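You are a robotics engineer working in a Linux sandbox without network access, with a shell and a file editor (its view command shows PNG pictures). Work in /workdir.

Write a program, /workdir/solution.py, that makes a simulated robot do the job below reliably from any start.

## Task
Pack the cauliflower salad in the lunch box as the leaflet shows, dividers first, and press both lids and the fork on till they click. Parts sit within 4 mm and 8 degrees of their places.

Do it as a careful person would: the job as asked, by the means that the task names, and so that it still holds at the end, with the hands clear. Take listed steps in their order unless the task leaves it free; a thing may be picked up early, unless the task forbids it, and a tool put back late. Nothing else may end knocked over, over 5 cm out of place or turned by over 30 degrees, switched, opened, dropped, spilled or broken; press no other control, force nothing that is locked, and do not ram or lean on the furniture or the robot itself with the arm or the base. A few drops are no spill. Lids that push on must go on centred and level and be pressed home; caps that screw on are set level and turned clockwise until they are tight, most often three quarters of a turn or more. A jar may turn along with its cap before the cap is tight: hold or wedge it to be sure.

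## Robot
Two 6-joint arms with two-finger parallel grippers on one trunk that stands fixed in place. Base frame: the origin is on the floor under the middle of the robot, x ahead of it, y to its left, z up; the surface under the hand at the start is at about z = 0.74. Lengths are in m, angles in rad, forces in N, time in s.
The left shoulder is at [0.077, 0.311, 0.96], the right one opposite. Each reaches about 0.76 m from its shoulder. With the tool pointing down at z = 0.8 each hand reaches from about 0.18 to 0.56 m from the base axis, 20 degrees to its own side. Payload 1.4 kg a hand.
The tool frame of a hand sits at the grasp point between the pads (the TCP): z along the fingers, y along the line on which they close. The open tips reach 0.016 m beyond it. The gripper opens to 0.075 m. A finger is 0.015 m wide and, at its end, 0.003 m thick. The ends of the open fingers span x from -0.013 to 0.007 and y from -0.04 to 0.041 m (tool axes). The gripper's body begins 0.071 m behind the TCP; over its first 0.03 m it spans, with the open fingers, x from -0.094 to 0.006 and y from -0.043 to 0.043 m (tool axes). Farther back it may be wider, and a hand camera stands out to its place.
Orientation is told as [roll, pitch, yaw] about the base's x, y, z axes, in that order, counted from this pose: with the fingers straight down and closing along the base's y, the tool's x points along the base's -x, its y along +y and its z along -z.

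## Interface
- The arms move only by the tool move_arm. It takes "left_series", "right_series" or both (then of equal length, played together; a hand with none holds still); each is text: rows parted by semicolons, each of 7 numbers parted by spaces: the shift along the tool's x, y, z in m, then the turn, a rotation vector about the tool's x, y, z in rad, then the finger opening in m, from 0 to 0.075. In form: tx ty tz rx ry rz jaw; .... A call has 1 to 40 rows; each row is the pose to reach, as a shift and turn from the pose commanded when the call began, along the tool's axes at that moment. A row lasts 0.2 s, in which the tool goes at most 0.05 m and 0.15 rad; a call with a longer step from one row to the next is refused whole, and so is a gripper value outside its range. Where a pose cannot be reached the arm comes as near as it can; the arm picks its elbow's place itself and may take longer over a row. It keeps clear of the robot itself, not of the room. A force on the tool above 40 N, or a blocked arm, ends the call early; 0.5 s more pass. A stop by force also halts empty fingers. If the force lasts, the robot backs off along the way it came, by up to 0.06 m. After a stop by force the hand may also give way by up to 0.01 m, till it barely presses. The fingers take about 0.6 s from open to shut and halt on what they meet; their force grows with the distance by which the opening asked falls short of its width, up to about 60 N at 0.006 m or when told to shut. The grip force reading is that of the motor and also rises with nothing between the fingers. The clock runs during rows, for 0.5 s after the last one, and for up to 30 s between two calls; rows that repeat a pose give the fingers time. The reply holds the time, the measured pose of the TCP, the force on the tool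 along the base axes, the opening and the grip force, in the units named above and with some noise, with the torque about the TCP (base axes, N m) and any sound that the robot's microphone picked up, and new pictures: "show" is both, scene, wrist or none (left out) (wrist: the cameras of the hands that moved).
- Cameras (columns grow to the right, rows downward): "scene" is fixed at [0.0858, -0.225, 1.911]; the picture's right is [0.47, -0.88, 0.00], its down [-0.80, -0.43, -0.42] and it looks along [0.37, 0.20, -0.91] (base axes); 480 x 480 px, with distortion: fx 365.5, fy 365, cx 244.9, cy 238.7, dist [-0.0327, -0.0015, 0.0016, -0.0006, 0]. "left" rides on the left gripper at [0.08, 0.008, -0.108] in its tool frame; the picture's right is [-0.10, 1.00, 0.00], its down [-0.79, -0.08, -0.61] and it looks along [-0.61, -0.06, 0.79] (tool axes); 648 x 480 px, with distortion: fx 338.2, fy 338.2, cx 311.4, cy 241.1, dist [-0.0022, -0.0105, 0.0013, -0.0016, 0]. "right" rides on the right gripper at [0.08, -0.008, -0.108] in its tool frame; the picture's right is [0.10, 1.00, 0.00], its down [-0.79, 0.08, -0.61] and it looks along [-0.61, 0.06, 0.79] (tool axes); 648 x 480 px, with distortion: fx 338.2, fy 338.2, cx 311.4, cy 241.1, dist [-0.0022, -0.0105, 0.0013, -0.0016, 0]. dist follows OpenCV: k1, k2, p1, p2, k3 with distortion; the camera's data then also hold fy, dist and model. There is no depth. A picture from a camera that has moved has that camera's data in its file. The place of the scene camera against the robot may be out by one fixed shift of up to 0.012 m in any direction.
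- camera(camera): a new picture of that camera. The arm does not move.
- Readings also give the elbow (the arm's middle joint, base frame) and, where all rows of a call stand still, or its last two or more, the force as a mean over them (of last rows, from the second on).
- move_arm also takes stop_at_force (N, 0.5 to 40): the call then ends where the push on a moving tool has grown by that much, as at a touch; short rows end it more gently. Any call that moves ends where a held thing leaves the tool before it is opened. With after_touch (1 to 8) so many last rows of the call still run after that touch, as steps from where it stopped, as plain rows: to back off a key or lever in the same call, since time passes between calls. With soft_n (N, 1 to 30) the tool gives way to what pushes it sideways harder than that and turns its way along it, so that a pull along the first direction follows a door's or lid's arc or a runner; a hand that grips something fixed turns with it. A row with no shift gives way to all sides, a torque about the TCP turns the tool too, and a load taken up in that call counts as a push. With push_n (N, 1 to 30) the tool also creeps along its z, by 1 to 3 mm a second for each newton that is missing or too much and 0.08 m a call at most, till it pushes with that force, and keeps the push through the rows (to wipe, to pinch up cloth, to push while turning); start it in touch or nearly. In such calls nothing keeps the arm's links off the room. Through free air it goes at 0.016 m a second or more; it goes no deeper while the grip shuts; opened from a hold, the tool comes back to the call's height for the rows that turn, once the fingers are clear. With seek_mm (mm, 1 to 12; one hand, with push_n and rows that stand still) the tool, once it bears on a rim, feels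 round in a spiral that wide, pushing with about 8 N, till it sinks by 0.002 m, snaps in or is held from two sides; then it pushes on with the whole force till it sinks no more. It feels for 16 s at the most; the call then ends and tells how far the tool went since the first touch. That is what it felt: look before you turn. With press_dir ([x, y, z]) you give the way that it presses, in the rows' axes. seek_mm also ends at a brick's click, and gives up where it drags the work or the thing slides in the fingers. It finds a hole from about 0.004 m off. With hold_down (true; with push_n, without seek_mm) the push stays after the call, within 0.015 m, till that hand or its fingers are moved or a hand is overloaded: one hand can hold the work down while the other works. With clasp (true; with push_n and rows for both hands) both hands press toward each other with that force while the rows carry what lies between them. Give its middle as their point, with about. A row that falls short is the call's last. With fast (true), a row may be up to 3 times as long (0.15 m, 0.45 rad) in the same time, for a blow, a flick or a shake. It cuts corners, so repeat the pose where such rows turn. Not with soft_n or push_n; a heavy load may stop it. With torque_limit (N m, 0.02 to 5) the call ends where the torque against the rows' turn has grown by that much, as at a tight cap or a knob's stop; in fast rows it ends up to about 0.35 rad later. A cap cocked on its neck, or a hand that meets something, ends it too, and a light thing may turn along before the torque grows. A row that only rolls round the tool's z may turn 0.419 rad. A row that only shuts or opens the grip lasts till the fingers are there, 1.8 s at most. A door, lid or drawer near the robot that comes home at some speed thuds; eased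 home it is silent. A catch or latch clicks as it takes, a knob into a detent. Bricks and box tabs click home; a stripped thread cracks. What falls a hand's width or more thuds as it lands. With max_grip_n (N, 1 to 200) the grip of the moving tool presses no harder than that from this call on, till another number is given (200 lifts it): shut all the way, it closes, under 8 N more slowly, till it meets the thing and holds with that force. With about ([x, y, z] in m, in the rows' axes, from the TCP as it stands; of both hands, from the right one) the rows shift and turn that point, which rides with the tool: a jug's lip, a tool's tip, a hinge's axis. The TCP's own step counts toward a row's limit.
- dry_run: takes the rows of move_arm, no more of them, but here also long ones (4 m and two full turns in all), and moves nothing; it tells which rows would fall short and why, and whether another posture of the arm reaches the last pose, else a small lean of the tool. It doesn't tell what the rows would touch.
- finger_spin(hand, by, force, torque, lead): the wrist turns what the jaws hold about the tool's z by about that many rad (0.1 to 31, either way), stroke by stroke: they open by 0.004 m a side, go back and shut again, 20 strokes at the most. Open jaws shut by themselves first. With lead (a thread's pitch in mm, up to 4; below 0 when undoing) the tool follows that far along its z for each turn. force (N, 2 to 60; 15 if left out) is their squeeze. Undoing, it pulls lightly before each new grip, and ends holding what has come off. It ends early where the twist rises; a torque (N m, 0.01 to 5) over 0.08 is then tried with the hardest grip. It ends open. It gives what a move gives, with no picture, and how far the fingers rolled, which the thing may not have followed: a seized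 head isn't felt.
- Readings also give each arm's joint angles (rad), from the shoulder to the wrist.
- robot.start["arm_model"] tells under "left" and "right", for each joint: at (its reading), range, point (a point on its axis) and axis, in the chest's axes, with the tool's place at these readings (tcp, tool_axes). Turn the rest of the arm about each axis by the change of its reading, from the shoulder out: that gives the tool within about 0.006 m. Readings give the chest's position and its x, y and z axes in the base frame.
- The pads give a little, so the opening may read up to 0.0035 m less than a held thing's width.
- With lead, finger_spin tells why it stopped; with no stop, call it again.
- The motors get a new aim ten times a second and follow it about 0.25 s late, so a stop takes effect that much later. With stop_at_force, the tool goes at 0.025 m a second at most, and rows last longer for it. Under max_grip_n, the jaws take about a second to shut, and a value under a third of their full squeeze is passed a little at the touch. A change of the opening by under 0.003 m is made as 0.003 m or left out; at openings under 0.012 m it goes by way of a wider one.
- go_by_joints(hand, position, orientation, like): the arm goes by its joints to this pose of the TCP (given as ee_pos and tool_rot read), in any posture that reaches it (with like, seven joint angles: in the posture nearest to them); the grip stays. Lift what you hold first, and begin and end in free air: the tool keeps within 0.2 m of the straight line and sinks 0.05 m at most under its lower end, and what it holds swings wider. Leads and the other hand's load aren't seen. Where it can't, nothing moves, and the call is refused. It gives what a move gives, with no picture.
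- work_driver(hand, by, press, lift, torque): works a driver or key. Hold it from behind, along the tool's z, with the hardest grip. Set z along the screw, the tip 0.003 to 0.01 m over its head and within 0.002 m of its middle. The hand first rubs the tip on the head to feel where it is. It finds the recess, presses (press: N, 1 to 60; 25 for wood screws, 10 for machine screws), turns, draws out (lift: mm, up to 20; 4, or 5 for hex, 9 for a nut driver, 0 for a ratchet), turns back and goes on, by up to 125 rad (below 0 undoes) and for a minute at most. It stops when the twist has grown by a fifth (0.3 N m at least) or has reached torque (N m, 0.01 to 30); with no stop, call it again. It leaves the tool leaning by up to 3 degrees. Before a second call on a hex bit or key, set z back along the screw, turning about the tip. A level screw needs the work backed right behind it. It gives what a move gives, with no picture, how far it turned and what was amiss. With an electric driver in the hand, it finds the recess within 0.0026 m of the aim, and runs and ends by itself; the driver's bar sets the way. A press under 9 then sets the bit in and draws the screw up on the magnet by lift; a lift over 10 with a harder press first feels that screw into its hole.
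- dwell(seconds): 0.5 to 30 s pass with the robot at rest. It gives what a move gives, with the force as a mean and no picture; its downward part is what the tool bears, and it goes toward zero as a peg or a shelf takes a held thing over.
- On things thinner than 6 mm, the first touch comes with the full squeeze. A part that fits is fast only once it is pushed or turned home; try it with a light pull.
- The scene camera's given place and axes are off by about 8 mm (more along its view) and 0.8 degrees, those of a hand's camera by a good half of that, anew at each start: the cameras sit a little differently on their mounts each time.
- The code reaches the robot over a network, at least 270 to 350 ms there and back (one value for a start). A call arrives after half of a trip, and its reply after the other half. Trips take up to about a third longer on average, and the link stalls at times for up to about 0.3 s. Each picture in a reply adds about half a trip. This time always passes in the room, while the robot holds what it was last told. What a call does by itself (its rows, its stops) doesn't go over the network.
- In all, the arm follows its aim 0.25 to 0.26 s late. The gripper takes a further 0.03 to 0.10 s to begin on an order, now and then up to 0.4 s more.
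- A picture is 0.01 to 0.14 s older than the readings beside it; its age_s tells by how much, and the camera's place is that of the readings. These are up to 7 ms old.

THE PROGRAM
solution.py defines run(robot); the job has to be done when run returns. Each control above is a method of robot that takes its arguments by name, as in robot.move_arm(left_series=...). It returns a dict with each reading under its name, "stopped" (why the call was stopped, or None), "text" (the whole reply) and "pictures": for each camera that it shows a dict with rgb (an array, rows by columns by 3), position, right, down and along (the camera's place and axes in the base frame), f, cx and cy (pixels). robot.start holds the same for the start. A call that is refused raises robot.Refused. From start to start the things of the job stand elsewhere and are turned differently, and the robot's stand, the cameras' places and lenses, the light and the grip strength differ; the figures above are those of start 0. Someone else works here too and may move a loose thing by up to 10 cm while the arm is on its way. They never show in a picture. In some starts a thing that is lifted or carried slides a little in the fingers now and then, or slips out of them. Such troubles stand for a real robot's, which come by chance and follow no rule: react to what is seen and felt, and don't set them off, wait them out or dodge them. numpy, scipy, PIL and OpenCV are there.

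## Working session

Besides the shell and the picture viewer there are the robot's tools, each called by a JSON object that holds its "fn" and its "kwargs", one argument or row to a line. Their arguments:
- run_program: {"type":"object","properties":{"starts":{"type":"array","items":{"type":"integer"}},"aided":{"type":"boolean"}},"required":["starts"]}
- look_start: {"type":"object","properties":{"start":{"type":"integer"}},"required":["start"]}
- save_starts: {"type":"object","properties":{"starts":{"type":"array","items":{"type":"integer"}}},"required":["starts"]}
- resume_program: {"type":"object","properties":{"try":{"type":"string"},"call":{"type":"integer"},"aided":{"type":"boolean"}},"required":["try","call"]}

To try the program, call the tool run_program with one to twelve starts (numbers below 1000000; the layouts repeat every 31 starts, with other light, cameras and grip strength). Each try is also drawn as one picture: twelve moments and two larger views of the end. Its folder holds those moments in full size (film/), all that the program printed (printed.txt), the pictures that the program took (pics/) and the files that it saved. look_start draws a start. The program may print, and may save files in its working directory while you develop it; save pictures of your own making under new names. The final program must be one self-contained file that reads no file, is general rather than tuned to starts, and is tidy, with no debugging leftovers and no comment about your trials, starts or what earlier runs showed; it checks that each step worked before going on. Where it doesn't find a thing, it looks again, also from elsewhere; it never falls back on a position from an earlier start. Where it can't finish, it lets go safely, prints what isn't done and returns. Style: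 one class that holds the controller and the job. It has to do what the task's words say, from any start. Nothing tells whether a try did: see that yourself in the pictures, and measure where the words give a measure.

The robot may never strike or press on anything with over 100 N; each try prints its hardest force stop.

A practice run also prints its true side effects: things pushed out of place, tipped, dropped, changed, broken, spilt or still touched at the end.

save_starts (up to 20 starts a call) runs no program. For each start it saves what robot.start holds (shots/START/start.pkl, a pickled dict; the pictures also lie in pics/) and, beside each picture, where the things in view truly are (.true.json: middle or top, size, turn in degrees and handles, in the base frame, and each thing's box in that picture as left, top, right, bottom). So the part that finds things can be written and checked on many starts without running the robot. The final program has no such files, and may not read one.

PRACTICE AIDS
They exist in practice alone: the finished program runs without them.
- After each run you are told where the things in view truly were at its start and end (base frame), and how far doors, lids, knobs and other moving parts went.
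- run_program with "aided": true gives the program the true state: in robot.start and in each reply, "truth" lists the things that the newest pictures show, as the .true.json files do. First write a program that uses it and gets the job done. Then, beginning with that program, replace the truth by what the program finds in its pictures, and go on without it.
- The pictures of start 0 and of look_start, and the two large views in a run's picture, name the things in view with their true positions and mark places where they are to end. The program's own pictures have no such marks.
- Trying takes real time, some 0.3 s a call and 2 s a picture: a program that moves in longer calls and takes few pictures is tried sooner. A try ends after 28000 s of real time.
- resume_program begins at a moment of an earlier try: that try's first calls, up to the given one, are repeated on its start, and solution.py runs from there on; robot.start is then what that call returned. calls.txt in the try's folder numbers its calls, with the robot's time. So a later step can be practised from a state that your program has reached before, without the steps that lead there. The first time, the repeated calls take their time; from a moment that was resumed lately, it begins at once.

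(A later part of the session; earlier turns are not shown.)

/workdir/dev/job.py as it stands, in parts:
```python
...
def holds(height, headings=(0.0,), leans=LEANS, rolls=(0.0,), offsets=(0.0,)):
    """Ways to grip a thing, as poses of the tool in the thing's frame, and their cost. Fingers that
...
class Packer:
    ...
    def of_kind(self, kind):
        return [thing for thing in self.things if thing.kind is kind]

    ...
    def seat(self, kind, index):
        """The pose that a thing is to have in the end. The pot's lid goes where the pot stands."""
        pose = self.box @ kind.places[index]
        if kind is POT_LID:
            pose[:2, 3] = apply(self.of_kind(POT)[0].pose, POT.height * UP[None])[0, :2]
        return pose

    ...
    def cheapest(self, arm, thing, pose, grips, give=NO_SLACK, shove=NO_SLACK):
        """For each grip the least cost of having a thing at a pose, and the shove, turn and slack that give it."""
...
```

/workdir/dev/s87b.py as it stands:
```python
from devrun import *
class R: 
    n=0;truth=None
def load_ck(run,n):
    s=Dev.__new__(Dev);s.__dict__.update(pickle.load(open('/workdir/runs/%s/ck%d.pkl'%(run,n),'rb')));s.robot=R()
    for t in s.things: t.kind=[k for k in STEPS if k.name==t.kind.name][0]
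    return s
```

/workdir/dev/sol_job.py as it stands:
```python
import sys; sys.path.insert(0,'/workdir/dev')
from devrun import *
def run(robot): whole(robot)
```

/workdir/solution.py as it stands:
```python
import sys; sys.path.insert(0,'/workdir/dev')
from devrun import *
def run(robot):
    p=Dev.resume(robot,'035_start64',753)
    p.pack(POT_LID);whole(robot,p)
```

```bash
cd /workdir/dev && head -32 ../runs/037_start64/printed.txt | cut -c1-140;  cat > s110.py <<'EOF'
from vw import *
from s87b import *
s=load_ck('037_start64',906)
t=s.of_kind(FORK)[0];g=FORK.holds.poses
for a in s.arms:
    print(a.side,s.cheapest(a,t,t.pose,g)[0].round(1))
    for sl in (NO_SLACK,FORK.slacks[0]): print('   ',s.cheapest(a,t,s.seat(FORK,0),g,sl)[0].round(1))
EOF
OMP_NUM_THREADS=1 python s110.py
```

```text
753 PICK dressing pot lid [ 0.549 -0.063] left cost9.6 [0.35 0.16]
756   confirm dressing 1 sc0.79 seen1.00 d [-0.2, -1.1, -0.0] est[6.9, -8.5, 3.4] t22 TRUE[6.1, -8.1, 4.0] t23
767   down [-1.3, 1.1, -2.2] [0.4, -0.1, 0.3] att [-57.0, 37.0, -4.0] F [-11.0, 8.0, 1.0]
771   grip sc0.94 seen0.66 w 51.6 d [1.5, 0.0, -2.7] [-0.0, -0.1, 0.0] e[0.7, 0.7, -0.4] t11/12
779   down [-0.2, 1.1, -0.9] [0.8, 0.0, 0.8] att [30.0, 48.0, -0.0] F [-2.0, 1.0, 4.0]
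782   confirm dressing 1 sc1.00 seen0.63 d [4.6, 2.6, 0.2] e[2.9, 1.6, 0.2] t0/0
782 PICK dressing pot lid [0.354 0.163] right cost2.0 direct
785   confirm dressing 1 sc1.00 seen1.00 d [-2.7, 0.5, 0.5] e[0.3, 2.1, 0.7] t0/0
794   down [-0.9, -1.3, -1.5] [0.5, 0.6, -0.1] att [105.0, 30.0, 0.0] F [1.0, 0.0, 3.0]
798   grip sc0.70 seen0.71 w 51.0 d [0.4, 0.1, 0.6] [0.0, -0.4, -0.0] e[1.1, 1.9, -0.6] t0/1
811   down [1.0, 0.5, 5.7] [1.3, 0.0, -0.9] att [74.0, 30.0, 0.0] F [6.0, 1.0, 9.0]
813   grip sc0.20 seen0.71 w 51.0 d [-0.3, 0.0, -0.1] [-0.0, 0.0, 0.0] e[-1.2, 1.2, -2.8] t1/1
813   let go est[1.0, -0.5, -0.3] t1 F [1.0, 1.0, 2.0]
815 PRESS dressing pot lid
818   confirm dressing 1 sc0.86 seen1.00 d [0.1, -0.2, 0.5] est[1.3, -0.5, 0.5] t0 TRUE[0.8, -0.7, 1.0] t0
822   down [-0.4, 0.1, 1.4] [-0.4, -0.0, 0.5] att [45.0, 29.0, -0.0] F [-3.0, -2.0, 4.0]
   ! 826 move_arm ['heard: snap']
828   pressed 13 True
828 DONE dressing pot lid
828 DONE divider
828 INSPECT 6
835   confirm floret 3 sc0.95 seen1.00 d [-0.0, -0.4, 0.0] est[-0.8, -1.3, -0.1] t0 TRUE[-0.1, -1.3, 0.3] t0
835   confirm floret 3 sc0.91 seen1.00 d [0.1, -0.6, -0.0] est[0.6, -2.7, -0.1] t0 TRUE[0.8, -1.1, 0.3] t0
835   confirm floret 3 sc0.92 seen1.00 d [0.0, -0.4, 0.1] est[-0.5, -0.4, -0.0] t0 TRUE[-0.2, 0.7, 0.3] t0
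835   confirm floret 3 sc0.86 seen0.88 d [-0.1, -0.3, 0.0] est[0.5, 1.1, -0.2] t0 TRUE[0.9, 0.6, 0.3] t0
835   confirm floret 3 sc0.92 seen1.00 d [0.1, -0.3, 0.1] est[-0.4, 2.0, 0.0] t0 TRUE[0.9, 1.9, 0.3] t0
835   confirm floret 3 sc0.88 seen0.88 d [0.0, -0.1, 0.2] est[1.1, 0.9, -0.0] t0 TRUE[0.8, 1.6, 0.3] t0
835 DONE floret
835 INSPECT 3
841   confirm cucumber 3 sc0.88 seen0.87 d [-0.9, -0.2, 0.5] est[-1.4, -1.6, 0.0] t0 TRUE[-0.9, -1.7, -0.0] t0
841   confirm cucumber 3 sc0.79 seen0.90 d [-0.7, -0.1, 0.6] est[-1.1, -2.5, 0.3] t1 TRUE[-0.9, -2.8, -0.0] t0
841   confirm cucumber 3 sc0.84 seen0.80 d [-0.7, 0.1, 0.8] est[-0.2, -0.6, 0.6] t0 TRUE[0.1, -0.9, -0.0] t0
left [1.3 0.4 0.3 0.2 0.6 0.9 1.4 1.9 2.3 2.6 inf inf inf inf inf inf inf inf inf inf inf inf]
    [inf inf inf inf inf inf 0.1 0.3 1.5 3.  4.5 0.2 0.3 0.4 0.9 inf inf inf inf inf inf inf]
    [inf inf 1.8 0.8 0.6 0.3 0.1 0.3 1.5 3.  4.5 0.2 0.3 0.4 0.9 1.2 inf inf inf inf inf inf]
right [inf inf inf inf inf inf inf inf inf inf inf inf inf 1.  0.2 0.6 0.9 1.4 1.9 2.3 2.6 inf]
    [inf inf inf inf inf inf inf inf inf inf inf inf inf inf inf inf inf inf inf inf 3.2 4.5]
    [inf inf inf inf inf inf inf inf inf inf inf inf inf inf inf inf inf inf 1.2 2.1 3.2 4.5]
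```

```bash
cd /workdir/dev && cp sol_job.py ../solution.py
```

```text
(no output)
```

{"fn": "run_program", "kwargs": {
  "starts": [62,63,65,66,68,100],
  "aided": true
}}

```text
start 62: the program ran to its end; ended at 2063 s after 853 calls; force stops 0; side effects: none; picture: runs/038_start62/film.png
truly, at the start (base frame, m): lunch box middle [0.498, -0.164, 0.765], turned -95.0 degrees; divider middle [0.393, -0.415, 0.767], turned -89.0 degrees; divider middle [0.437, -0.414, 0.767], turned -89.0 degrees; raw floret middle [0.479, 0.011, 0.757], turned 40.0 degrees; raw floret middle [0.44, 0.287, 0.765], turned -91.0 degrees; raw floret middle [0.376, 0.167, 0.757], turned -109.0 degrees; raw floret middle [0.5, 0.384, 0.757], turned 34.0 degrees; raw floret middle [0.548, 0.207, 0.765], turned 98.0 degrees; raw floret middle [0.38, 0.013, 0.757], turned -163.0 degrees; cucumber chunk middle [0.639, 0.374, 0.752], turned -89.0 degrees; cucumber chunk middle [0.668, 0.283, 0.759], turned -31.0 degrees; cucumber chunk middle [0.624, 0.131, 0.76], turned -28.0 degrees; sweet corn cup middle [0.362, 0.093, 0.759], turned 11.0 degrees; dressing pot middle [0.349, 0.384, 0.758], turned -80.0 degrees; dressing pot lid middle [0.367, 0.252, 0.746], turned -86.0 degrees; lunch box lid middle [0.584, -0.487, 0.754], turned -90.0 degrees
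truly, at the end (base frame, m): lunch box middle [0.497, -0.162, 0.765], turned -95.0 degrees; divider middle [0.493, -0.208, 0.766], turned -5.0 degrees; divider middle [0.498, -0.151, 0.766], turned -5.0 degrees; raw floret middle [0.556, -0.078, 0.761], turned 78.0 degrees; raw floret middle [0.507, -0.072, 0.761], turned 174.0 degrees; raw floret middle [0.454, -0.068, 0.761], turned -55.0 degrees; raw floret middle [0.5, -0.124, 0.761], turned -1.0 degrees; raw floret middle [0.45, -0.118, 0.761], turned 0.0 degrees; raw floret middle [0.552, -0.127, 0.761], turned -78.0 degrees; cucumber chunk middle [0.496, -0.18, 0.756], turned 1.0 degrees; cucumber chunk middle [0.443, -0.175, 0.756], turned 54.0 degrees; cucumber chunk middle [0.546, -0.185, 0.756], turned 117.0 degrees; sweet corn cup middle [0.451, -0.239, 0.763], turned 94.0 degrees; dressing pot middle [0.528, -0.247, 0.762], turned -173.0 degrees; dressing pot lid middle [0.528, -0.247, 0.778], turned -62.0 degrees; lunch box lid middle [0.497, -0.162, 0.797], turned -95.0 degrees
m floret 3 sc0.95 seen0.83 d [-0.1, 0.1, 0.1] est[0.2, -0.6, 0.0] t0 TRUE[0.2, -0.3, 0.3] t0
753   confirm floret 3 sc0.84 seen1.00 d [0.0, 0.1, -0.2] est[0.2, -0.7, -0.6] t0 TRUE[-0.4, -1.1, 0.3] t0
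753   confirm floret 3 sc0.91 seen0.90 d [0.0, 0.1, -0.0] est[0.2, 0.2, -0.1] t0 TRUE[-0.3, 0.5, 0.3] t0
753   confirm floret 3 sc0.95 seen0.95 d [0.0, 0.1, -0.1] est[1.4, 1.2, -0.1] t0 TRUE[1.9, 1.3, 0.3] t0
753   confirm floret 3 sc0.89 seen0.89 d [0.0, 0.1, -0.1] est[0.8, 0.7, -0.2] t0 TRUE[0.2, 0.3, 0.3] t0
753 DONE floret
753 INSPECT 3
759   confirm cucumber 3 sc0.84 seen0.94 d [0.1, 0.0, -0.1] est[0.6, -0.4, -0.0] t1 TRUE[0.6, -0.8, -0.0] t0
759   confirm cucumber 3 sc0.89 seen0.88 d [-0.0, 0.2, -0.2] est[-1.6, -0.1, 0.1] t0 TRUE[-1.6, -0.6, -0.0] t0
759   confirm cucumber 3 sc0.88 seen0.65 d [0.2, 0.1, -0.2] est[-0.3, -1.7, -0.2] t0 TRUE[-1.1, -1.4, -0.0] t0
759 DONE cucumber chunk
759 PICK lunch box lid [ 0.585 -0.49 ] right cost0.5 direct
761   confirm lunch bo 1 sc0.94 seen0.73 d [-1.7, -0.3, -0.3] e[-0.7, -3.6, -1.3] t0/0
770   down [0.3, 0.1, 0.9] [-0.2, -0.2, -0.3] att [0.0, 30.0, -0.0] F [-1.0, 1.0, 2.0]
774   grip sc0.76 seen0.50 w 59.8 d [-1.0, 0.2, 0.7] [-0.2, 0.4, -0.0] e[1.8, -1.1, -1.0] t1/1
780   down [0.8, -0.2, 0.2] [0.1, 0.3, 0.1] att [-5.0, 30.0, -0.0] F [-1.0, -1.0, 2.0]
780   let go est[0.7, -0.1, 1.1] t0 F [-1.0, -1.0, 2.0]
782 PRESS lunch box lid
785   covered
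785   confirm lunch bo 1 sc0.96 seen0.71 d [0.4, -0.1, 0.3] est[0.4, -0.0, 0.3] t0 TRUE[0.0, 0.0, 2.5] t0
791   down [1.2, 0.1, 2.3] [-0.3, -1.0, -0.3] att [-5.0, 11.0, 0.0] F [-2.0, -0.0, 4.0]
   ! 796 move_arm ['heard: snap']
798   pressed 16 True
798 DONE lunch box lid
798 PICK fork [ 0.368 -0.184] right cost0.8 direct
800   confirm fork 1 sc1.00 seen0.51 d [-0.1, 0.4, -0.4] 
809   down [1.3, 0.8, 0.9] [-0.3, -0.0, 0.2] att [84.0, 0.0, -0.0] F [-1.0, -1.0, 2.0]
813   grip sc1.00 seen0.36 w 13.3 d [0.6, 0.5, 0.6] [0.0, 0.5, 0.1] 
823   down [-0.5, 0.4, 1.0] [0.2, -0.2, 0.2] att [85.0, 0.0, -8.0] F [7.0, 4.0, -0.0]
823   let go est[-1.1, 0.4, 2.7] t8 F [7.0, 4.0, -0.0]
825 INSPECT 1
831   confirm fork 3 sc0.80 seen0.77 d [0.4, 0.4, 0.0] est[0.1, 0.4, 0.0] t2
831 PRESS fork
834   confirm fork 1 sc0.76 seen0.80 d [-0.1, -0.5, 0.2] est[0.0, -0.1, 0.2] t2
843   down [0.6, 0.2, 4.1] [-1.3, -1.6, -0.2] att [11.0, 11.0, 0.0] F [9.0, 3.0, 2.0]
   ! 850 move_arm ['heard: snap']
852   pressed 22 True
852 DONE fork
The lunch box is packed and shut, with the fork on it.
853 END 1763 63

start 63: the program ran to its end; ended at 1545 s after 647 calls; force stops 0; side effects: none; picture: runs/038_start63/film.png
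truly, at the start (base frame, m): lunch box middle [0.491, 0.037, 0.765], turned -94.0 degrees; divider middle [0.343, -0.198, 0.767], turned -93.0 degrees; divider middle [0.387, -0.2, 0.767], turned -93.0 degrees; raw floret middle [0.518, 0.527, 0.757], turned 27.0 degrees; raw floret middle [0.518, 0.353, 0.765], turned 53.0 degrees; raw floret middle [0.624, 0.433, 0.765], turned 4.0 degrees; raw floret middle [0.36, 0.514, 0.757], turned -110.0 degrees; raw floret middle [0.635, 0.512, 0.757], turned -32.0 degrees; raw floret middle [0.655, 0.352, 0.765], turned 83.0 degrees; cucumber chunk middle [0.442, 0.527, 0.752], turned -43.0 degrees; cucumber chunk middle [0.452, 0.258, 0.76], turned 40.0 degrees; cucumber chunk middle [0.54, 0.277, 0.76], turned -6.0 degrees; sweet corn cup middle [0.332, 0.196, 0.759], turned -136.0 degrees; dressing pot middle [0.344, 0.301, 0.758], turned -79.0 degrees; dressing pot lid middle [0.358, 0.426, 0.746], turned -38.0 degrees; lunch box lid middle [0.552, -0.372, 0.754], turned -89.0 degrees
truly, at the end (base frame, m): lunch box middle [0.492, 0.036, 0.765], turned -94.0 degrees; divider middle [0.489, -0.01, 0.766], turned 176.0 degrees; divider middle [0.493, 0.047, 0.766], turned 176.0 degrees; raw floret middle [0.444, 0.079, 0.761], turned -69.0 degrees; raw floret middle [0.549, 0.123, 0.761], turned -71.0 degrees; raw floret middle [0.449, 0.13, 0.761], turned -154.0 degrees; raw floret middle [0.499, 0.125, 0.761], turned 154.0 degrees; raw floret middle [0.494, 0.073, 0.761], turned -127.0 degrees; raw floret middle [0.547, 0.071, 0.761], turned 58.0 degrees; cucumber chunk middle [0.492, 0.019, 0.756], turned -137.0 degrees; cucumber chunk middle [0.542, 0.015, 0.756], turned -53.0 degrees; cucumber chunk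 middle [0.441, 0.023, 0.756], turned -115.0 degrees; sweet corn cup middle [0.447, -0.042, 0.763], turned 131.0 degrees; dressing pot lid middle [0.525, -0.048, 0.778], turned -144.0 degrees; lunch box lid middle [0.492, 0.036, 0.797], turned -94.0 degrees; picnic fork middle [0.491, 0.031, 0.812], turned -94.0 degrees
  confirm floret 3 sc0.97 seen1.00 d [0.1, 0.0, 0.0] est[-1.2, -2.5, 0.3] t0 TRUE[-0.7, -2.2, 0.3] t0
549   confirm floret 3 sc0.93 seen1.00 d [-0.0, 0.0, 0.1] est[-1.0, -0.8, 0.3] t0 TRUE[-0.4, -0.0, 0.3] t0
549   confirm floret 3 sc0.88 seen0.86 d [0.0, -0.1, 0.1] est[1.2, 0.3, 0.0] t0 TRUE[1.3, 1.4, 0.3] t0
549   confirm floret 3 sc0.91 seen0.94 d [0.0, -0.1, 0.1] est[-1.6, 1.1, 0.1] t0 TRUE[-0.4, 1.6, 0.3] t0
549   confirm floret 3 sc0.94 seen0.87 d [-0.1, -0.0, 0.1] est[0.5, 0.0, 0.2] t0 TRUE[1.3, 0.6, 0.3] t0
549 DONE floret
549 INSPECT 3
555   confirm cucumber 3 sc0.79 seen0.94 d [0.1, -0.0, 0.0] est[1.2, 0.5, 0.5] t1 TRUE[1.3, 0.3, -0.0] t0
555   confirm cucumber 3 sc0.85 seen0.87 d [0.0, 0.0, -0.1] est[0.3, -0.1, 0.2] t1 TRUE[0.5, 0.2, -0.0] t0
555   confirm cucumber 3 sc0.85 seen0.87 d [-0.0, -0.1, 0.0] est[0.8, 0.2, 0.7] t1 TRUE[1.2, 0.3, -0.0] t0
555 DONE cucumber chunk
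555 PICK lunch box lid [ 0.554 -0.373] right cost0.5 direct
558   confirm lunch bo 1 sc0.95 seen0.72 d [-0.0, -1.3, -0.2] e[1.7, -1.9, -0.6] t0/0
568   down [-0.6, -0.1, -1.1] [-0.3, 1.2, -0.0] att [2.0, 30.0, -0.0] F [-2.0, -0.0, 2.0]
572   grip sc0.76 seen0.51 w 59.8 d [0.2, 0.3, 0.5] [-0.2, 0.2, 0.0] e[1.4, -0.5, -1.3] t1/1
581   down [0.2, -0.7, 0.5] [0.3, -0.2, -0.0] att [-4.0, 29.0, -0.0] F [6.0, 6.0, -1.0]
581   let go est[0.3, -0.6, 1.6] t0 F [6.0, 6.0, -1.0]
583 PRESS lunch box lid
587   covered
587   confirm lunch bo 1 sc0.91 seen0.71 d [0.1, -0.1, 0.2] est[0.0, -0.0, 0.2] t0 TRUE[0.0, 0.0, 2.5] t0
592   down [-0.5, 0.9, 1.7] [-0.1, 0.6, 0.2] att [-4.0, 20.0, 0.0] F [-1.0, 1.0, 5.0]
   ! 598 move_arm ['heard: snap']
600   pressed 19 True
600 DONE lunch box lid
600 PICK fork [0.334 0.02 ] left cost0.5 direct
602   confirm fork 1 sc0.89 seen0.95 d [-1.3, -0.5, -0.1] 
612   down [1.2, -1.0, -0.3] [-0.0, 0.5, 0.2] att [-90.0, 0.0, -0.0] F [-1.0, 1.0, 2.0]
616   grip sc0.79 seen0.38 w 13.4 d [0.4, 0.0, -0.1] [0.0, -0.5, -0.1] 
624   down [-0.5, 0.6, 3.0] [-0.1, 0.2, -0.1] att [-94.0, -0.0, 4.0] F [2.0, -2.0, 2.0]
624   let go est[-1.0, 0.6, 4.5] t3 F [2.0, -2.0, 2.0]
626 INSPECT 1
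632   confirm fork 3 sc0.75 seen0.80 d [0.6, 0.4, 0.9] est[0.4, 0.5, 0.9] t1
632 PRESS fork
635   confirm fork 1 sc0.80 seen0.69 d [0.1, -0.9, -0.5] est[0.5, -0.5, 0.4] t1
642   down [1.7, -1.0, 2.9] [-0.7, -0.3, 0.1] att [-34.0, 17.0, 0.0] F [1.0, -2.0, 6.0]
   ! 644 move_arm ['heard: snap']
646   pressed 7 True
646 DONE fork
The lunch box is packed and shut, with the fork on it.
647 END 1347 49

start 65: the program ran to its end; ended at 3524 s after 1646 calls; force stops 0; side effects: none; picture: runs/038_start65/film.png
truly, at the start (base frame, m): lunch box middle [0.439, -0.107, 0.765], turned -96.0 degrees; divider middle [0.311, -0.358, 0.767], turned -91.0 degrees; divider middle [0.355, -0.358, 0.767], turned -91.0 degrees; raw floret middle [0.422, 0.333, 0.765], turned -90.0 degrees; raw floret middle [0.476, 0.169, 0.765], turned 92.0 degrees; raw floret middle [0.574, 0.333, 0.765], turned 4.0 degrees; raw floret middle [0.595, 0.216, 0.765], turned 97.0 degrees; raw floret middle [0.498, 0.257, 0.765], turned 98.0 degrees; raw floret middle [0.48, 0.073, 0.757], turned -132.0 degrees; cucumber chunk middle [0.297, 0.024, 0.752], turned -170.0 degrees; cucumber chunk middle [0.329, 0.419, 0.752], turned -144.0 degrees; cucumber chunk middle [0.545, 0.421, 0.752], turned -3.0 degrees; sweet corn cup middle [0.309, 0.114, 0.759], turned -125.0 degrees; dressing pot middle [0.318, 0.207, 0.758], turned -103.0 degrees; dressing pot lid middle [0.319, 0.282, 0.746], turned 93.0 degrees; lunch box lid middle [0.522, -0.444, 0.754], turned -92.0 degrees
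truly, at the end (base frame, m): lunch box middle [0.445, -0.109, 0.765], turned -95.0 degrees; divider middle [0.441, -0.155, 0.766], turned 175.0 degrees; divider middle [0.446, -0.098, 0.766], turned 175.0 degrees; raw floret middle [0.397, -0.066, 0.761], turned -50.0 degrees; raw floret middle [0.498, -0.075, 0.761], turned -35.0 degrees; raw floret middle [0.451, -0.02, 0.761], turned -1.0 degrees; raw floret middle [0.448, -0.071, 0.761], turned 134.0 degrees; raw floret middle [0.401, -0.016, 0.761], turned 82.0 degrees; raw floret middle [0.504, -0.026, 0.761], turned 135.0 degrees; cucumber chunk middle [0.493, -0.13, 0.756], turned -145.0 degrees; cucumber chunk middle [0.394, -0.122, 0.756], turned 122.0 degrees; cucumber chunk middle [0.444, -0.127, 0.756], turned -22.0 degrees; sweet corn cup middle [0.399, -0.186, 0.763], turned -176.0 degrees; dressing pot middle [0.478, -0.192, 0.762], turned -66.0 degrees; dressing pot lid middle [0.477, -0.191, 0.787], turned 149.0 degrees; lunch box lid middle [0.522, -0.444, 0.754], turned -92.0 degrees
1544   studied [0.17, 0.89] est[0.7, -1.1, 9.4] t0 TRUE[0.5, -0.9, 9.0] t180
1544 PICK dressing pot lid [ 0.477 -0.194] right cost0.8 direct
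1546   confirm dressing 1 sc0.78 seen1.00 d [-0.0, -1.1, 0.2] est[0.7, -2.2, 9.6] t0 TRUE[0.1, -1.1, 9.0] t180
1557   down [-0.1, 1.9, -0.0] [0.0, 0.2, 0.5] att [-79.0, 22.0, 1.0] F [-4.0, -1.0, 0.0]
1561   grip sc0.81 seen0.77 w 50.8 d [-0.4, 0.1, 1.4] [0.0, -0.1, -0.0] e[0.8, -0.8, 0.1] t0/180
1574   down [2.5, 0.2, 7.4] [-0.2, -1.2, -0.1] att [-64.0, 22.0, -0.0] F [-4.0, -1.0, 6.0]
1580   grip sc0.80 seen0.78 w 50.8 d [-0.7, 0.0, 1.1] [0.0, 0.5, -0.0] e[1.3, -1.4, -0.6] t1/179
1582   grip sc0.71 seen0.77 w 50.8 d [-0.3, -0.3, 0.7] [0.0, -0.2, -0.0] e[0.7, -2.2, -2.1] t0/179
1584   down [1.2, 0.1, 3.9] [0.2, -0.3, -0.1] att [-64.0, 22.0, -0.0] F [4.0, 2.0, 9.0]
1590   grip sc0.79 seen0.76 w 50.9 d [-1.3, 0.1, -1.4] [0.0, -0.3, -0.0] e[1.4, -2.5, -2.7] t0/180
1594   grip sc0.79 seen0.77 w 50.9 d [-0.1, -0.1, 0.0] [0.0, -0.0, -0.0] e[1.8, -2.6, -2.4] t0/179
1596   down [1.9, 0.5, 5.0] [0.8, -0.3, 0.4] att [-64.0, 22.0, -0.0] F [5.0, 2.0, 10.0]
1602   grip sc0.73 seen0.76 w 51.1 d [-0.5, 0.1, -1.5] [0.0, -1.0, -0.0] e[1.5, -2.2, -2.0] t1/180
1604   grip sc0.76 seen0.77 w 51.1 d [-0.4, 0.0, 0.6] [0.0, -0.0, -0.0] e[2.0, -3.4, -2.9] t0/179
1606   down [4.3, 0.8, 5.9] [0.4, -0.6, 0.6] att [-64.0, 21.0, 0.0] F [-7.0, -2.0, 4.0]
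1612   grip sc0.78 seen0.77 w 51.1 d [-0.1, 0.1, -0.8] [0.0, -0.7, -0.0] e[2.0, -2.8, -2.1] t1/180
1615   grip sc0.73 seen0.76 w 51.1 d [-0.3, -0.2, 0.5] [0.0, -0.5, -0.0] e[0.7, -3.5, -3.3] t0/179
1617   down [4.0, 0.8, 4.4] [-0.3, -1.5, 0.4] att [-64.0, 20.0, 0.0] F [4.0, 2.0, 10.0]
1623   grip sc0.74 seen0.76 w 51.1 d [-0.5, 0.0, 0.0] [0.0, -0.3, -0.0] e[2.3, -3.0, -2.7] t1/180
1626   grip sc0.77 seen0.77 w 51.1 d [-0.3, 0.0, 0.5] [0.0, 0.3, -0.0] e[2.6, -4.2, -2.9] t0/178
1628   down [2.8, 1.0, 3.8] [0.7, -0.2, 0.3] att [-65.0, 20.0, 0.0] F [4.0, 2.0, 8.0]
1633   grip sc0.65 seen0.75 w 51.1 d [-0.4, -0.2, -1.9] [-0.0, -0.9, 0.0] e[1.6, -3.3, -4.6] t0/180
1633   let go est[3.0, 0.5, 4.4] t0 F [0.0, 0.0, 6.0]
1635 PRESS dressing pot lid
1639   confirm dressing 1 sc0.67 seen0.76 d [-2.1, 7.0, 2.3] est[-1.9, 5.9, 2.3] t0 TRUE[0.1, 2.0, 9.0] t180
1639   pressed None False
1639 STUDY dressing pot lid [ 0.475 -0.186]
1645   studied [0.21, 0.9] est[0.3, 2.3, 9.7] t0 TRUE[-0.1, 2.0, 9.0] t180
Stopped: a dressing pot lid is not in its place
Not done: dressing pot lid, lunch box lid, fork
1646 END 3724 78

start 66: the program ran to its end; ended at 1866 s after 782 calls; force stops 0; side effects: none; picture: runs/038_start66/film.png
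truly, at the start (base frame, m): lunch box middle [0.419, -0.054, 0.765], turned -87.0 degrees; divider middle [0.33, -0.27, 0.767], turned -103.0 degrees; divider middle [0.373, -0.28, 0.767], turned -103.0 degrees; raw floret middle [0.422, 0.383, 0.765], turned -90.0 degrees; raw floret middle [0.496, 0.276, 0.765], turned 175.0 degrees; raw floret middle [0.305, 0.469, 0.757], turned -31.0 degrees; raw floret middle [0.423, 0.296, 0.765], turned -55.0 degrees; raw floret middle [0.478, 0.483, 0.757], turned -73.0 degrees; raw floret middle [0.501, 0.143, 0.757], turned 148.0 degrees; cucumber chunk middle [0.275, 0.112, 0.752], turned 84.0 degrees; cucumber chunk middle [0.363, 0.391, 0.756], turned -169.0 degrees; cucumber chunk middle [0.61, 0.261, 0.76], turned 121.0 degrees; sweet corn cup middle [0.354, 0.131, 0.759], turned -163.0 degrees; dressing pot middle [0.321, 0.267, 0.758], turned -87.0 degrees; dressing pot lid middle [0.289, 0.379, 0.746], turned 148.0 degrees; lunch box lid middle [0.508, -0.398, 0.754], turned -90.0 degrees
truly, at the end (base frame, m): lunch box middle [0.418, -0.054, 0.765], turned -87.0 degrees; divider middle [0.422, -0.099, 0.766], turned -177.0 degrees; divider middle [0.418, -0.042, 0.766], turned -177.0 degrees; raw floret middle [0.366, -0.017, 0.761], turned -176.0 degrees; raw floret middle [0.467, -0.011, 0.761], turned 39.0 degrees; raw floret middle [0.412, 0.037, 0.761], turned -118.0 degrees; raw floret middle [0.362, 0.032, 0.761], turned -141.0 degrees; raw floret middle [0.416, -0.014, 0.761], turned -159.0 degrees; raw floret middle [0.464, 0.038, 0.761], turned -178.0 degrees; cucumber chunk middle [0.469, -0.069, 0.756], turned 98.0 degrees; cucumber chunk middle [0.419, -0.07, 0.756], turned -1.0 degrees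; cucumber chunk middle [0.37, -0.072, 0.756], turned 51.0 degrees; sweet corn cup middle [0.384, -0.137, 0.763], turned -114.0 degrees; dressing pot middle [0.461, -0.132, 0.762], turned -158.0 degrees; dressing pot lid middle [0.461, -0.132, 0.778], turned -133.0 degrees; lunch box lid middle [0.418, -0.054, 0.797], turned -87.0 degrees
 confirm floret 3 sc0.96 seen0.98 d [-0.0, 0.1, -0.0] est[-1.4, 0.9, -0.1] t0 TRUE[-0.3, 0.9, 0.3] t0
664 DONE floret
664 INSPECT 3
671   confirm cucumber 3 sc0.88 seen0.84 d [0.0, 0.3, -0.1] est[1.5, 1.8, 0.0] t1 TRUE[1.9, 1.1, -0.0] t0
671   confirm cucumber 3 sc0.85 seen0.97 d [0.3, 0.2, -0.2] est[0.2, 1.1, -0.1] t1 TRUE[-0.0, 0.2, -0.0] t0
671   confirm cucumber 3 sc0.84 seen0.75 d [0.4, -0.0, -0.4] est[-1.4, -1.0, -0.4] t1 TRUE[-1.1, -1.8, -0.0] t0
671 DONE cucumber chunk
671 PICK lunch box lid [ 0.511 -0.4  ] right cost0.0 direct
673   confirm lunch bo 1 sc1.00 seen0.74 d [-0.2, -0.4, -1.0] e[2.6, -2.4, -2.4] t0/0
682   down [-0.2, -0.1, -1.7] [0.4, -0.3, 0.1] att [1.0, 7.0, -0.0] F [8.0, -1.0, -2.0]
686   grip sc0.95 seen0.47 w 59.8 d [-0.5, -0.5, -0.6] [0.3, -0.1, 0.0] e[0.7, -0.5, -2.1] t0/1
693   down [-0.9, 0.0, -0.6] [0.2, -0.1, 0.3] att [4.0, 8.0, 0.0] F [0.0, -0.0, 1.0]
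693   let go est[-0.9, 0.2, 0.4] t0 F [0.0, -0.0, 1.0]
695 PRESS lunch box lid
698   covered
698   confirm lunch bo 1 sc0.98 seen0.72 d [-0.6, -0.1, -0.6] est[-0.6, -0.0, -0.6] t0 TRUE[0.0, 0.0, 2.5] t0
706   down [0.8, 0.0, 2.6] [0.1, 0.3, -1.0] att [4.0, 6.0, 0.0] F [-4.0, -2.0, 5.0]
   ! 712 move_arm ['heard: snap']
714   pressed 19 True
714 DONE lunch box lid
714 PICK fork [0.291 0.   ] right cost2.9 [ 0.28 -0.18]
716   confirm fork 1 sc0.90 seen0.95 d [-1.7, 3.1, 0.4] 
723   down [1.1, 1.3, 0.8] [0.5, 0.4, 0.0] att [100.0, 0.0, 0.0] F [0.0, -0.0, 3.0]
727   grip sc0.81 seen0.40 w 13.3 d [-0.1, 0.2, -1.2] [-0.0, -0.3, -0.1] 
731   down [0.5, -0.6, 0.0] [-0.1, 0.5, 0.1] att [90.0, 0.0, -0.0] F [-0.0, -0.0, 3.0]
734   confirm fork 1 sc0.91 seen0.96 d [0.3, -1.3, -0.2] 
734 PICK fork [ 0.279 -0.181] right cost0.5 direct
737   confirm fork 1 sc1.00 seen0.53 d [-0.5, 0.9, -0.0] 
747   down [0.7, 0.7, 0.2] [0.2, 0.8, 0.2] att [-90.0, -0.0, -0.0] F [-1.0, -1.0, 3.0]
752   grip sc0.82 seen0.38 w 13.3 d [-1.6, 0.2, 3.5] [-0.1, -0.0, -0.0] 
761   down [-0.2, 0.3, 1.3] [0.1, 0.1, 0.3] att [94.0, -0.0, -4.0] F [1.0, 1.0, 2.0]
761   let go est[-0.4, 0.3, 2.7] t3 F [1.0, 1.0, 2.0]
763 INSPECT 1
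769   confirm fork 3 sc0.84 seen0.79 d [0.7, 0.5, -0.1] est[0.5, 0.5, -0.1] t2
769 PRESS fork
772   confirm fork 1 sc0.76 seen0.79 d [0.5, 0.3, -0.9] est[0.9, 0.8, -1.0] t3
778   down [-0.6, 0.2, 4.9] [-1.1, 0.0, 0.5] att [-11.0, 9.0, -0.0] F [2.0, 2.0, 7.0]
   ! 779 move_arm ['heard: snap']
781   pressed 4 True
781 DONE fork
The lunch box is packed and shut, with the fork on it.
782 END 1598 52

start 68: the program ran to its end; ended at 2623 s after 1131 calls; force stops 0; side effects: none; picture: runs/038_start68/film.png
truly, at the start (base frame, m): lunch box middle [0.503, -0.028, 0.765], turned -90.0 degrees; divider middle [0.37, -0.288, 0.767], turned -106.0 degrees; divider middle [0.412, -0.3, 0.767], turned -106.0 degrees; raw floret middle [0.519, 0.147, 0.757], turned 176.0 degrees; raw floret middle [0.523, 0.408, 0.765], turned -91.0 degrees; raw floret middle [0.624, 0.383, 0.765], turned 4.0 degrees; raw floret middle [0.333, 0.22, 0.757], turned -58.0 degrees; raw floret middle [0.556, 0.481, 0.757], turned -166.0 degrees; raw floret middle [0.341, 0.153, 0.757], turned -92.0 degrees; cucumber chunk middle [0.41, 0.467, 0.752], turned 3.0 degrees; cucumber chunk middle [0.61, 0.302, 0.76], turned -89.0 degrees; cucumber chunk middle [0.677, 0.253, 0.758], turned 116.0 degrees; sweet corn cup middle [0.417, 0.142, 0.759], turned -59.0 degrees; dressing pot middle [0.365, 0.296, 0.758], turned -157.0 degrees; dressing pot lid middle [0.365, 0.373, 0.746], turned 2.0 degrees; lunch box lid middle [0.555, -0.399, 0.754], turned -94.0 degrees
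truly, at the end (base frame, m): lunch box middle [0.502, -0.026, 0.765], turned -90.0 degrees; divider middle [0.503, -0.072, 0.766], turned -180.0 degrees; raw floret middle [0.553, 0.063, 0.761], turned 87.0 degrees; raw floret middle [0.5, 0.063, 0.761], turned 178.0 degrees; raw floret middle [0.451, 0.014, 0.761], turned -101.0 degrees; raw floret middle [0.45, 0.061, 0.761], turned -44.0 degrees; raw floret middle [0.503, 0.01, 0.761], turned 30.0 degrees; raw floret middle [0.553, 0.013, 0.761], turned -62.0 degrees; cucumber chunk middle [0.503, -0.044, 0.756], turned -12.0 degrees; cucumber chunk middle [0.552, -0.043, 0.756], turned -156.0 degrees; sweet corn cup middle [0.463, -0.108, 0.763], turned 31.0 degrees; dressing pot middle [0.541, -0.107, 0.762], turned -69.0 degrees; dressing pot lid middle [0.541, -0.107, 0.778], turned -44.0 degrees; lunch box lid middle [0.502, -0.026, 0.797], turned -90.0 degrees; picnic fork middle [0.331, -0.006, 0.746], turned 86.0 degrees; divider rack middle [0.392, -0.294, 0.748], turned -106.0 degrees
0.6, 0.5] att [-90.0, -7.0, 0.0] F [2.0, -2.0, -1.0]
940 STUDY fork [0.328 0.   ]
946   studied [0.89] 
946 PICK fork [0.328 0.002] left cost2.0 direct
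948   confirm fork 1 sc0.93 seen0.71 d [-1.2, 2.0, -0.8] 
960   down [1.8, -2.2, -0.8] [-0.9, 0.1, 0.3] att [-90.0, -7.0, -0.0] F [7.0, -10.0, -2.0]
965   PUT FAILED
966   PUT FAILED
966   PUT FAILED
968   grip sc0.99 seen0.40 w 13.3 d [-0.9, -0.4, 0.7] [0.0, -0.0, -0.0] 
974   down [0.4, 0.7, -1.1] [0.0, 0.7, -0.1] att [-90.0, -7.0, 0.0] F [-6.0, 9.0, 2.0]
976 STUDY fork [0.328 0.   ]
982   studied [0.9] 
982 PICK fork [ 0.328 -0.001] left cost2.0 direct
984   confirm fork 1 sc0.93 seen0.72 d [-0.8, 1.7, -0.4] 
993   down [0.3, -0.4, -4.3] [-0.3, 0.6, -0.2] att [-90.0, -7.0, -0.0] F [-7.0, 10.0, 2.0]
998   PUT FAILED
1001   PUT FAILED
1001   PUT FAILED
1003   grip sc1.00 seen0.39 w 13.3 d [-0.3, -0.5, 1.4] [0.0, 0.2, -0.1] 
1011   down [0.6, -1.2, -2.2] [0.1, 0.6, 0.1] att [-90.0, -7.0, 0.0] F [-7.0, 10.0, 2.0]
1013 STUDY fork [0.328 0.   ]
1019   studied [0.9] 
1019 PICK fork [ 0.328 -0.002] left cost2.1 direct
1021   confirm fork 1 sc0.92 seen0.72 d [-1.1, 1.8, -0.6] 
1033   down [2.1, -2.1, -3.7] [-0.8, 0.3, 0.5] att [-90.0, -7.0, -0.0] F [-5.0, 7.0, 2.0]
1037   PUT FAILED
1037   PUT FAILED
1037   PUT FAILED
1039   grip sc1.00 seen0.39 w 13.3 d [-0.0, -0.4, 1.0] [0.0, 0.1, -0.0] 
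1046   down [0.1, 0.8, -2.5] [-0.0, 0.5, -0.0] att [-90.0, -7.0, 0.0] F [-4.0, 6.0, 5.0]
1048 STUDY fork [0.328 0.   ]
1054   studied [0.9] 
1054 PICK fork [ 0.328 -0.001] left cost2.0 direct
1056   confirm fork 1 sc0.92 seen0.71 d [-0.7, 2.1, -0.7] 
1068   down [0.9, -0.4, -3.9] [-0.5, 0.7, 0.6] att [-90.0, -7.0, -0.0] F [-6.0, 9.0, 2.0]
1071   PUT FAILED
1071   PUT FAILED
1071   PUT FAILED
1073   grip sc1.00 seen0.39 w 13.3 d [-0.2, -0.2, 1.4] [0.0, -0.2, 0.1] 
1082   down [-1.7, 3.8, -1.9] [0.6, 0.9, 0.0] att [-90.0, -7.0, 0.0] F [1.0, -2.0, -2.0]
1084 STUDY fork [0.328 0.   ]
1090   studied [0.91] 
1090 PICK fork [0.326 0.003] left cost1.8 direct
1092   confirm fork 1 sc0.93 seen0.72 d [-0.7, 2.1, -0.5] 
1103   down [1.4, -1.5, -0.1] [-0.5, 0.9, 0.3] att [-90.0, -7.0, -0.0] F [-7.0, 9.0, 1.0]
1108   PUT FAILED
1111   PUT FAILED
1111   PUT FAILED
1113   grip sc1.00 seen0.40 w 13.3 d [-0.7, -0.4, 1.2] [0.0, 0.1, -0.0] 
1122   down [3.5, -4.0, 4.4] [-1.3, -0.2, 0.2] att [-90.0, -7.0, 0.0] F [5.0, -6.0, -1.0]
1124 STUDY fork [0.328 0.   ]
1130   studied [0.9] 
Stopped: a fork is not in its place
Not done: fork
1131 END 2274 71

start 100: the program ran to its end; ended at 2499 s after 1045 calls; force stops 0; side effects: none; picture: runs/038_start100/film.png
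truly, at the start (base frame, m): lunch box middle [0.553, 0.072, 0.765], turned -90.0 degrees; divider middle [0.412, -0.215, 0.767], turned -103.0 degrees; divider middle [0.455, -0.225, 0.767], turned -103.0 degrees; raw floret middle [0.522, 0.483, 0.765], turned -90.0 degrees; raw floret middle [0.704, 0.39, 0.765], turned 101.0 degrees; raw floret middle [0.674, 0.483, 0.765], turned 4.0 degrees; raw floret middle [0.443, 0.569, 0.757], turned 85.0 degrees; raw floret middle [0.592, 0.583, 0.757], turned -68.0 degrees; raw floret middle [0.48, 0.232, 0.757], turned -24.0 degrees; cucumber chunk middle [0.497, 0.418, 0.76], turned -10.0 degrees; cucumber chunk middle [0.462, 0.502, 0.752], turned 157.0 degrees; cucumber chunk middle [0.593, 0.255, 0.752], turned -61.0 degrees; sweet corn cup middle [0.402, 0.234, 0.759], turned 11.0 degrees; dressing pot middle [0.423, 0.397, 0.758], turned 93.0 degrees; dressing pot lid middle [0.363, 0.515, 0.746], turned -149.0 degrees; lunch box lid middle [0.642, -0.277, 0.754], turned -89.0 degrees
truly, at the end (base frame, m): lunch box middle [0.559, 0.074, 0.765], turned -90.0 degrees; divider middle [0.558, 0.028, 0.766], turned 180.0 degrees; divider middle [0.56, 0.085, 0.766], turned 180.0 degrees; raw floret middle [0.611, 0.112, 0.761], turned -63.0 degrees; raw floret middle [0.614, 0.163, 0.761], turned 133.0 degrees; raw floret middle [0.512, 0.163, 0.761], turned 152.0 degrees; raw floret middle [0.509, 0.114, 0.761], turned 84.0 degrees; raw floret middle [0.56, 0.162, 0.761], turned -36.0 degrees; raw floret middle [0.56, 0.113, 0.761], turned 156.0 degrees; cucumber chunk middle [0.51, 0.058, 0.756], turned -26.0 degrees; cucumber chunk middle [0.56, 0.055, 0.756], turned 111.0 degrees; cucumber chunk middle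 [0.609, 0.056, 0.756], turned -61.0 degrees; sweet corn cup middle [0.52, -0.006, 0.763], turned 55.0 degrees; dressing pot middle [0.599, -0.007, 0.762], turned 92.0 degrees; dressing pot lid middle [0.599, -0.007, 0.778], turned -163.0 degrees; lunch box lid middle [0.559, 0.074, 0.797], turned -90.0 degrees
0.2, -0.2] [0.2, 0.5, 0.5] att [2.0, 45.0, 0.0] F [-1.0, -0.0, 3.0]
897   grip sc0.57 seen0.59 w 59.7 d [1.6, -0.1, 2.1] [0.2, -0.3, -0.0] e[5.0, -0.2, -1.1] t0/1
909   down [0.5, -0.0, 0.7] [0.4, 0.0, 0.0] att [0.0, 44.0, -0.0] F [-0.0, 0.0, 3.0]
909   let go est[0.5, 0.1, 1.7] t0 F [-0.0, 0.0, 3.0]
911 PRESS lunch box lid
915   covered
915   confirm lunch bo 1 sc0.94 seen0.73 d [-0.1, 1.8, 1.0] est[-0.2, 1.8, 1.0] t0 TRUE[0.0, 0.0, 2.5] t0
923   down [1.2, -0.9, 2.7] [0.3, -0.6, 0.2] att [-0.0, 34.0, 0.0] F [1.0, -0.0, 2.0]
   ! 928 move_arm ['heard: snap']
930   pressed 16 True
930 DONE lunch box lid
930 PICK fork [0.4   0.086] left cost0.8 direct
932   confirm fork 1 sc0.97 seen0.74 d [-0.3, 0.9, -0.2] 
939   down [-0.6, 0.9, 1.7] [0.5, -0.3, -0.2] att [-124.0, -15.0, 0.0] F [5.0, -5.0, -2.0]
944   PUT FAILED
946   PUT FAILED
946   PUT FAILED
946   PUT FAILED
946   PUT FAILED
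946   PUT FAILED
946   PUT FAILED
946   PUT FAILED
946   PUT FAILED
948   grip sc1.00 seen0.43 w 13.3 d [-0.2, 0.1, 1.0] [-0.0, -0.2, 0.1] 
952   down [-0.8, 0.7, 0.3] [0.2, 0.5, 0.0] att [-90.0, -16.0, 0.0] F [-1.0, -0.0, 2.0]
954 STUDY fork [0.378 0.12 ]
960   studied [0.9] 
960 PICK fork [0.378 0.118] left cost1.0 direct
962   confirm fork 1 sc0.96 seen0.74 d [-1.3, 1.6, -0.3] 
968   down [0.5, -1.2, -0.3] [0.3, -0.2, -0.5] att [-90.0, -15.0, 0.0] F [0.0, 0.0, 2.0]
973   PUT FAILED
973   PUT FAILED
973   PUT FAILED
973   PUT FAILED
973   PUT FAILED
976   grip sc1.00 seen0.42 w 13.3 d [0.4, 0.0, 1.2] [-0.0, 0.0, 0.1] 
980   down [-0.3, 0.4, -0.6] [0.3, 0.2, 0.1] att [90.0, -16.0, 0.0] F [-0.0, -0.0, 2.0]
982 STUDY fork [0.378 0.06 ]
989   studied [0.91] 
989 PICK fork [0.378 0.06 ] left cost1.5 direct
991   confirm fork 1 sc0.95 seen0.85 d [0.2, 0.8, -0.4] 
1000   down [-0.8, 0.0, -0.9] [0.5, 0.5, -0.1] att [90.0, -22.0, -0.0] F [-1.0, 1.0, 3.0]
1004   grip sc0.95 seen0.47 w 13.3 d [0.5, -0.3, 1.2] [0.0, 0.2, -0.0] 
1019   down [0.9, -1.3, 0.4] [-0.1, -0.3, 0.0] att [87.0, -21.0, -9.0] F [-2.0, -0.0, 2.0]
1019   let go est[0.1, -1.3, 2.4] t8 F [-2.0, -0.0, 2.0]
1021 INSPECT 1
1028   confirm fork 3 sc0.73 seen0.86 d [0.2, -0.3, 1.4] est[0.1, -0.2, 1.4] t1
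1028 PRESS fork
1031   confirm fork 1 sc0.72 seen0.79 d [-0.1, 0.0, 0.1] est[0.0, -0.2, 1.5] t1
1037   down [1.5, -0.6, 1.6] [0.5, -0.2, 0.2] att [-15.0, 32.0, -0.0] F [3.0, -1.0, 6.0]
   ! 1042 move_arm ['heard: snap']
1044   pressed 16 True
1044 DONE fork
The lunch box is packed and shut, with the fork on it.
1045 END 2124 60
```

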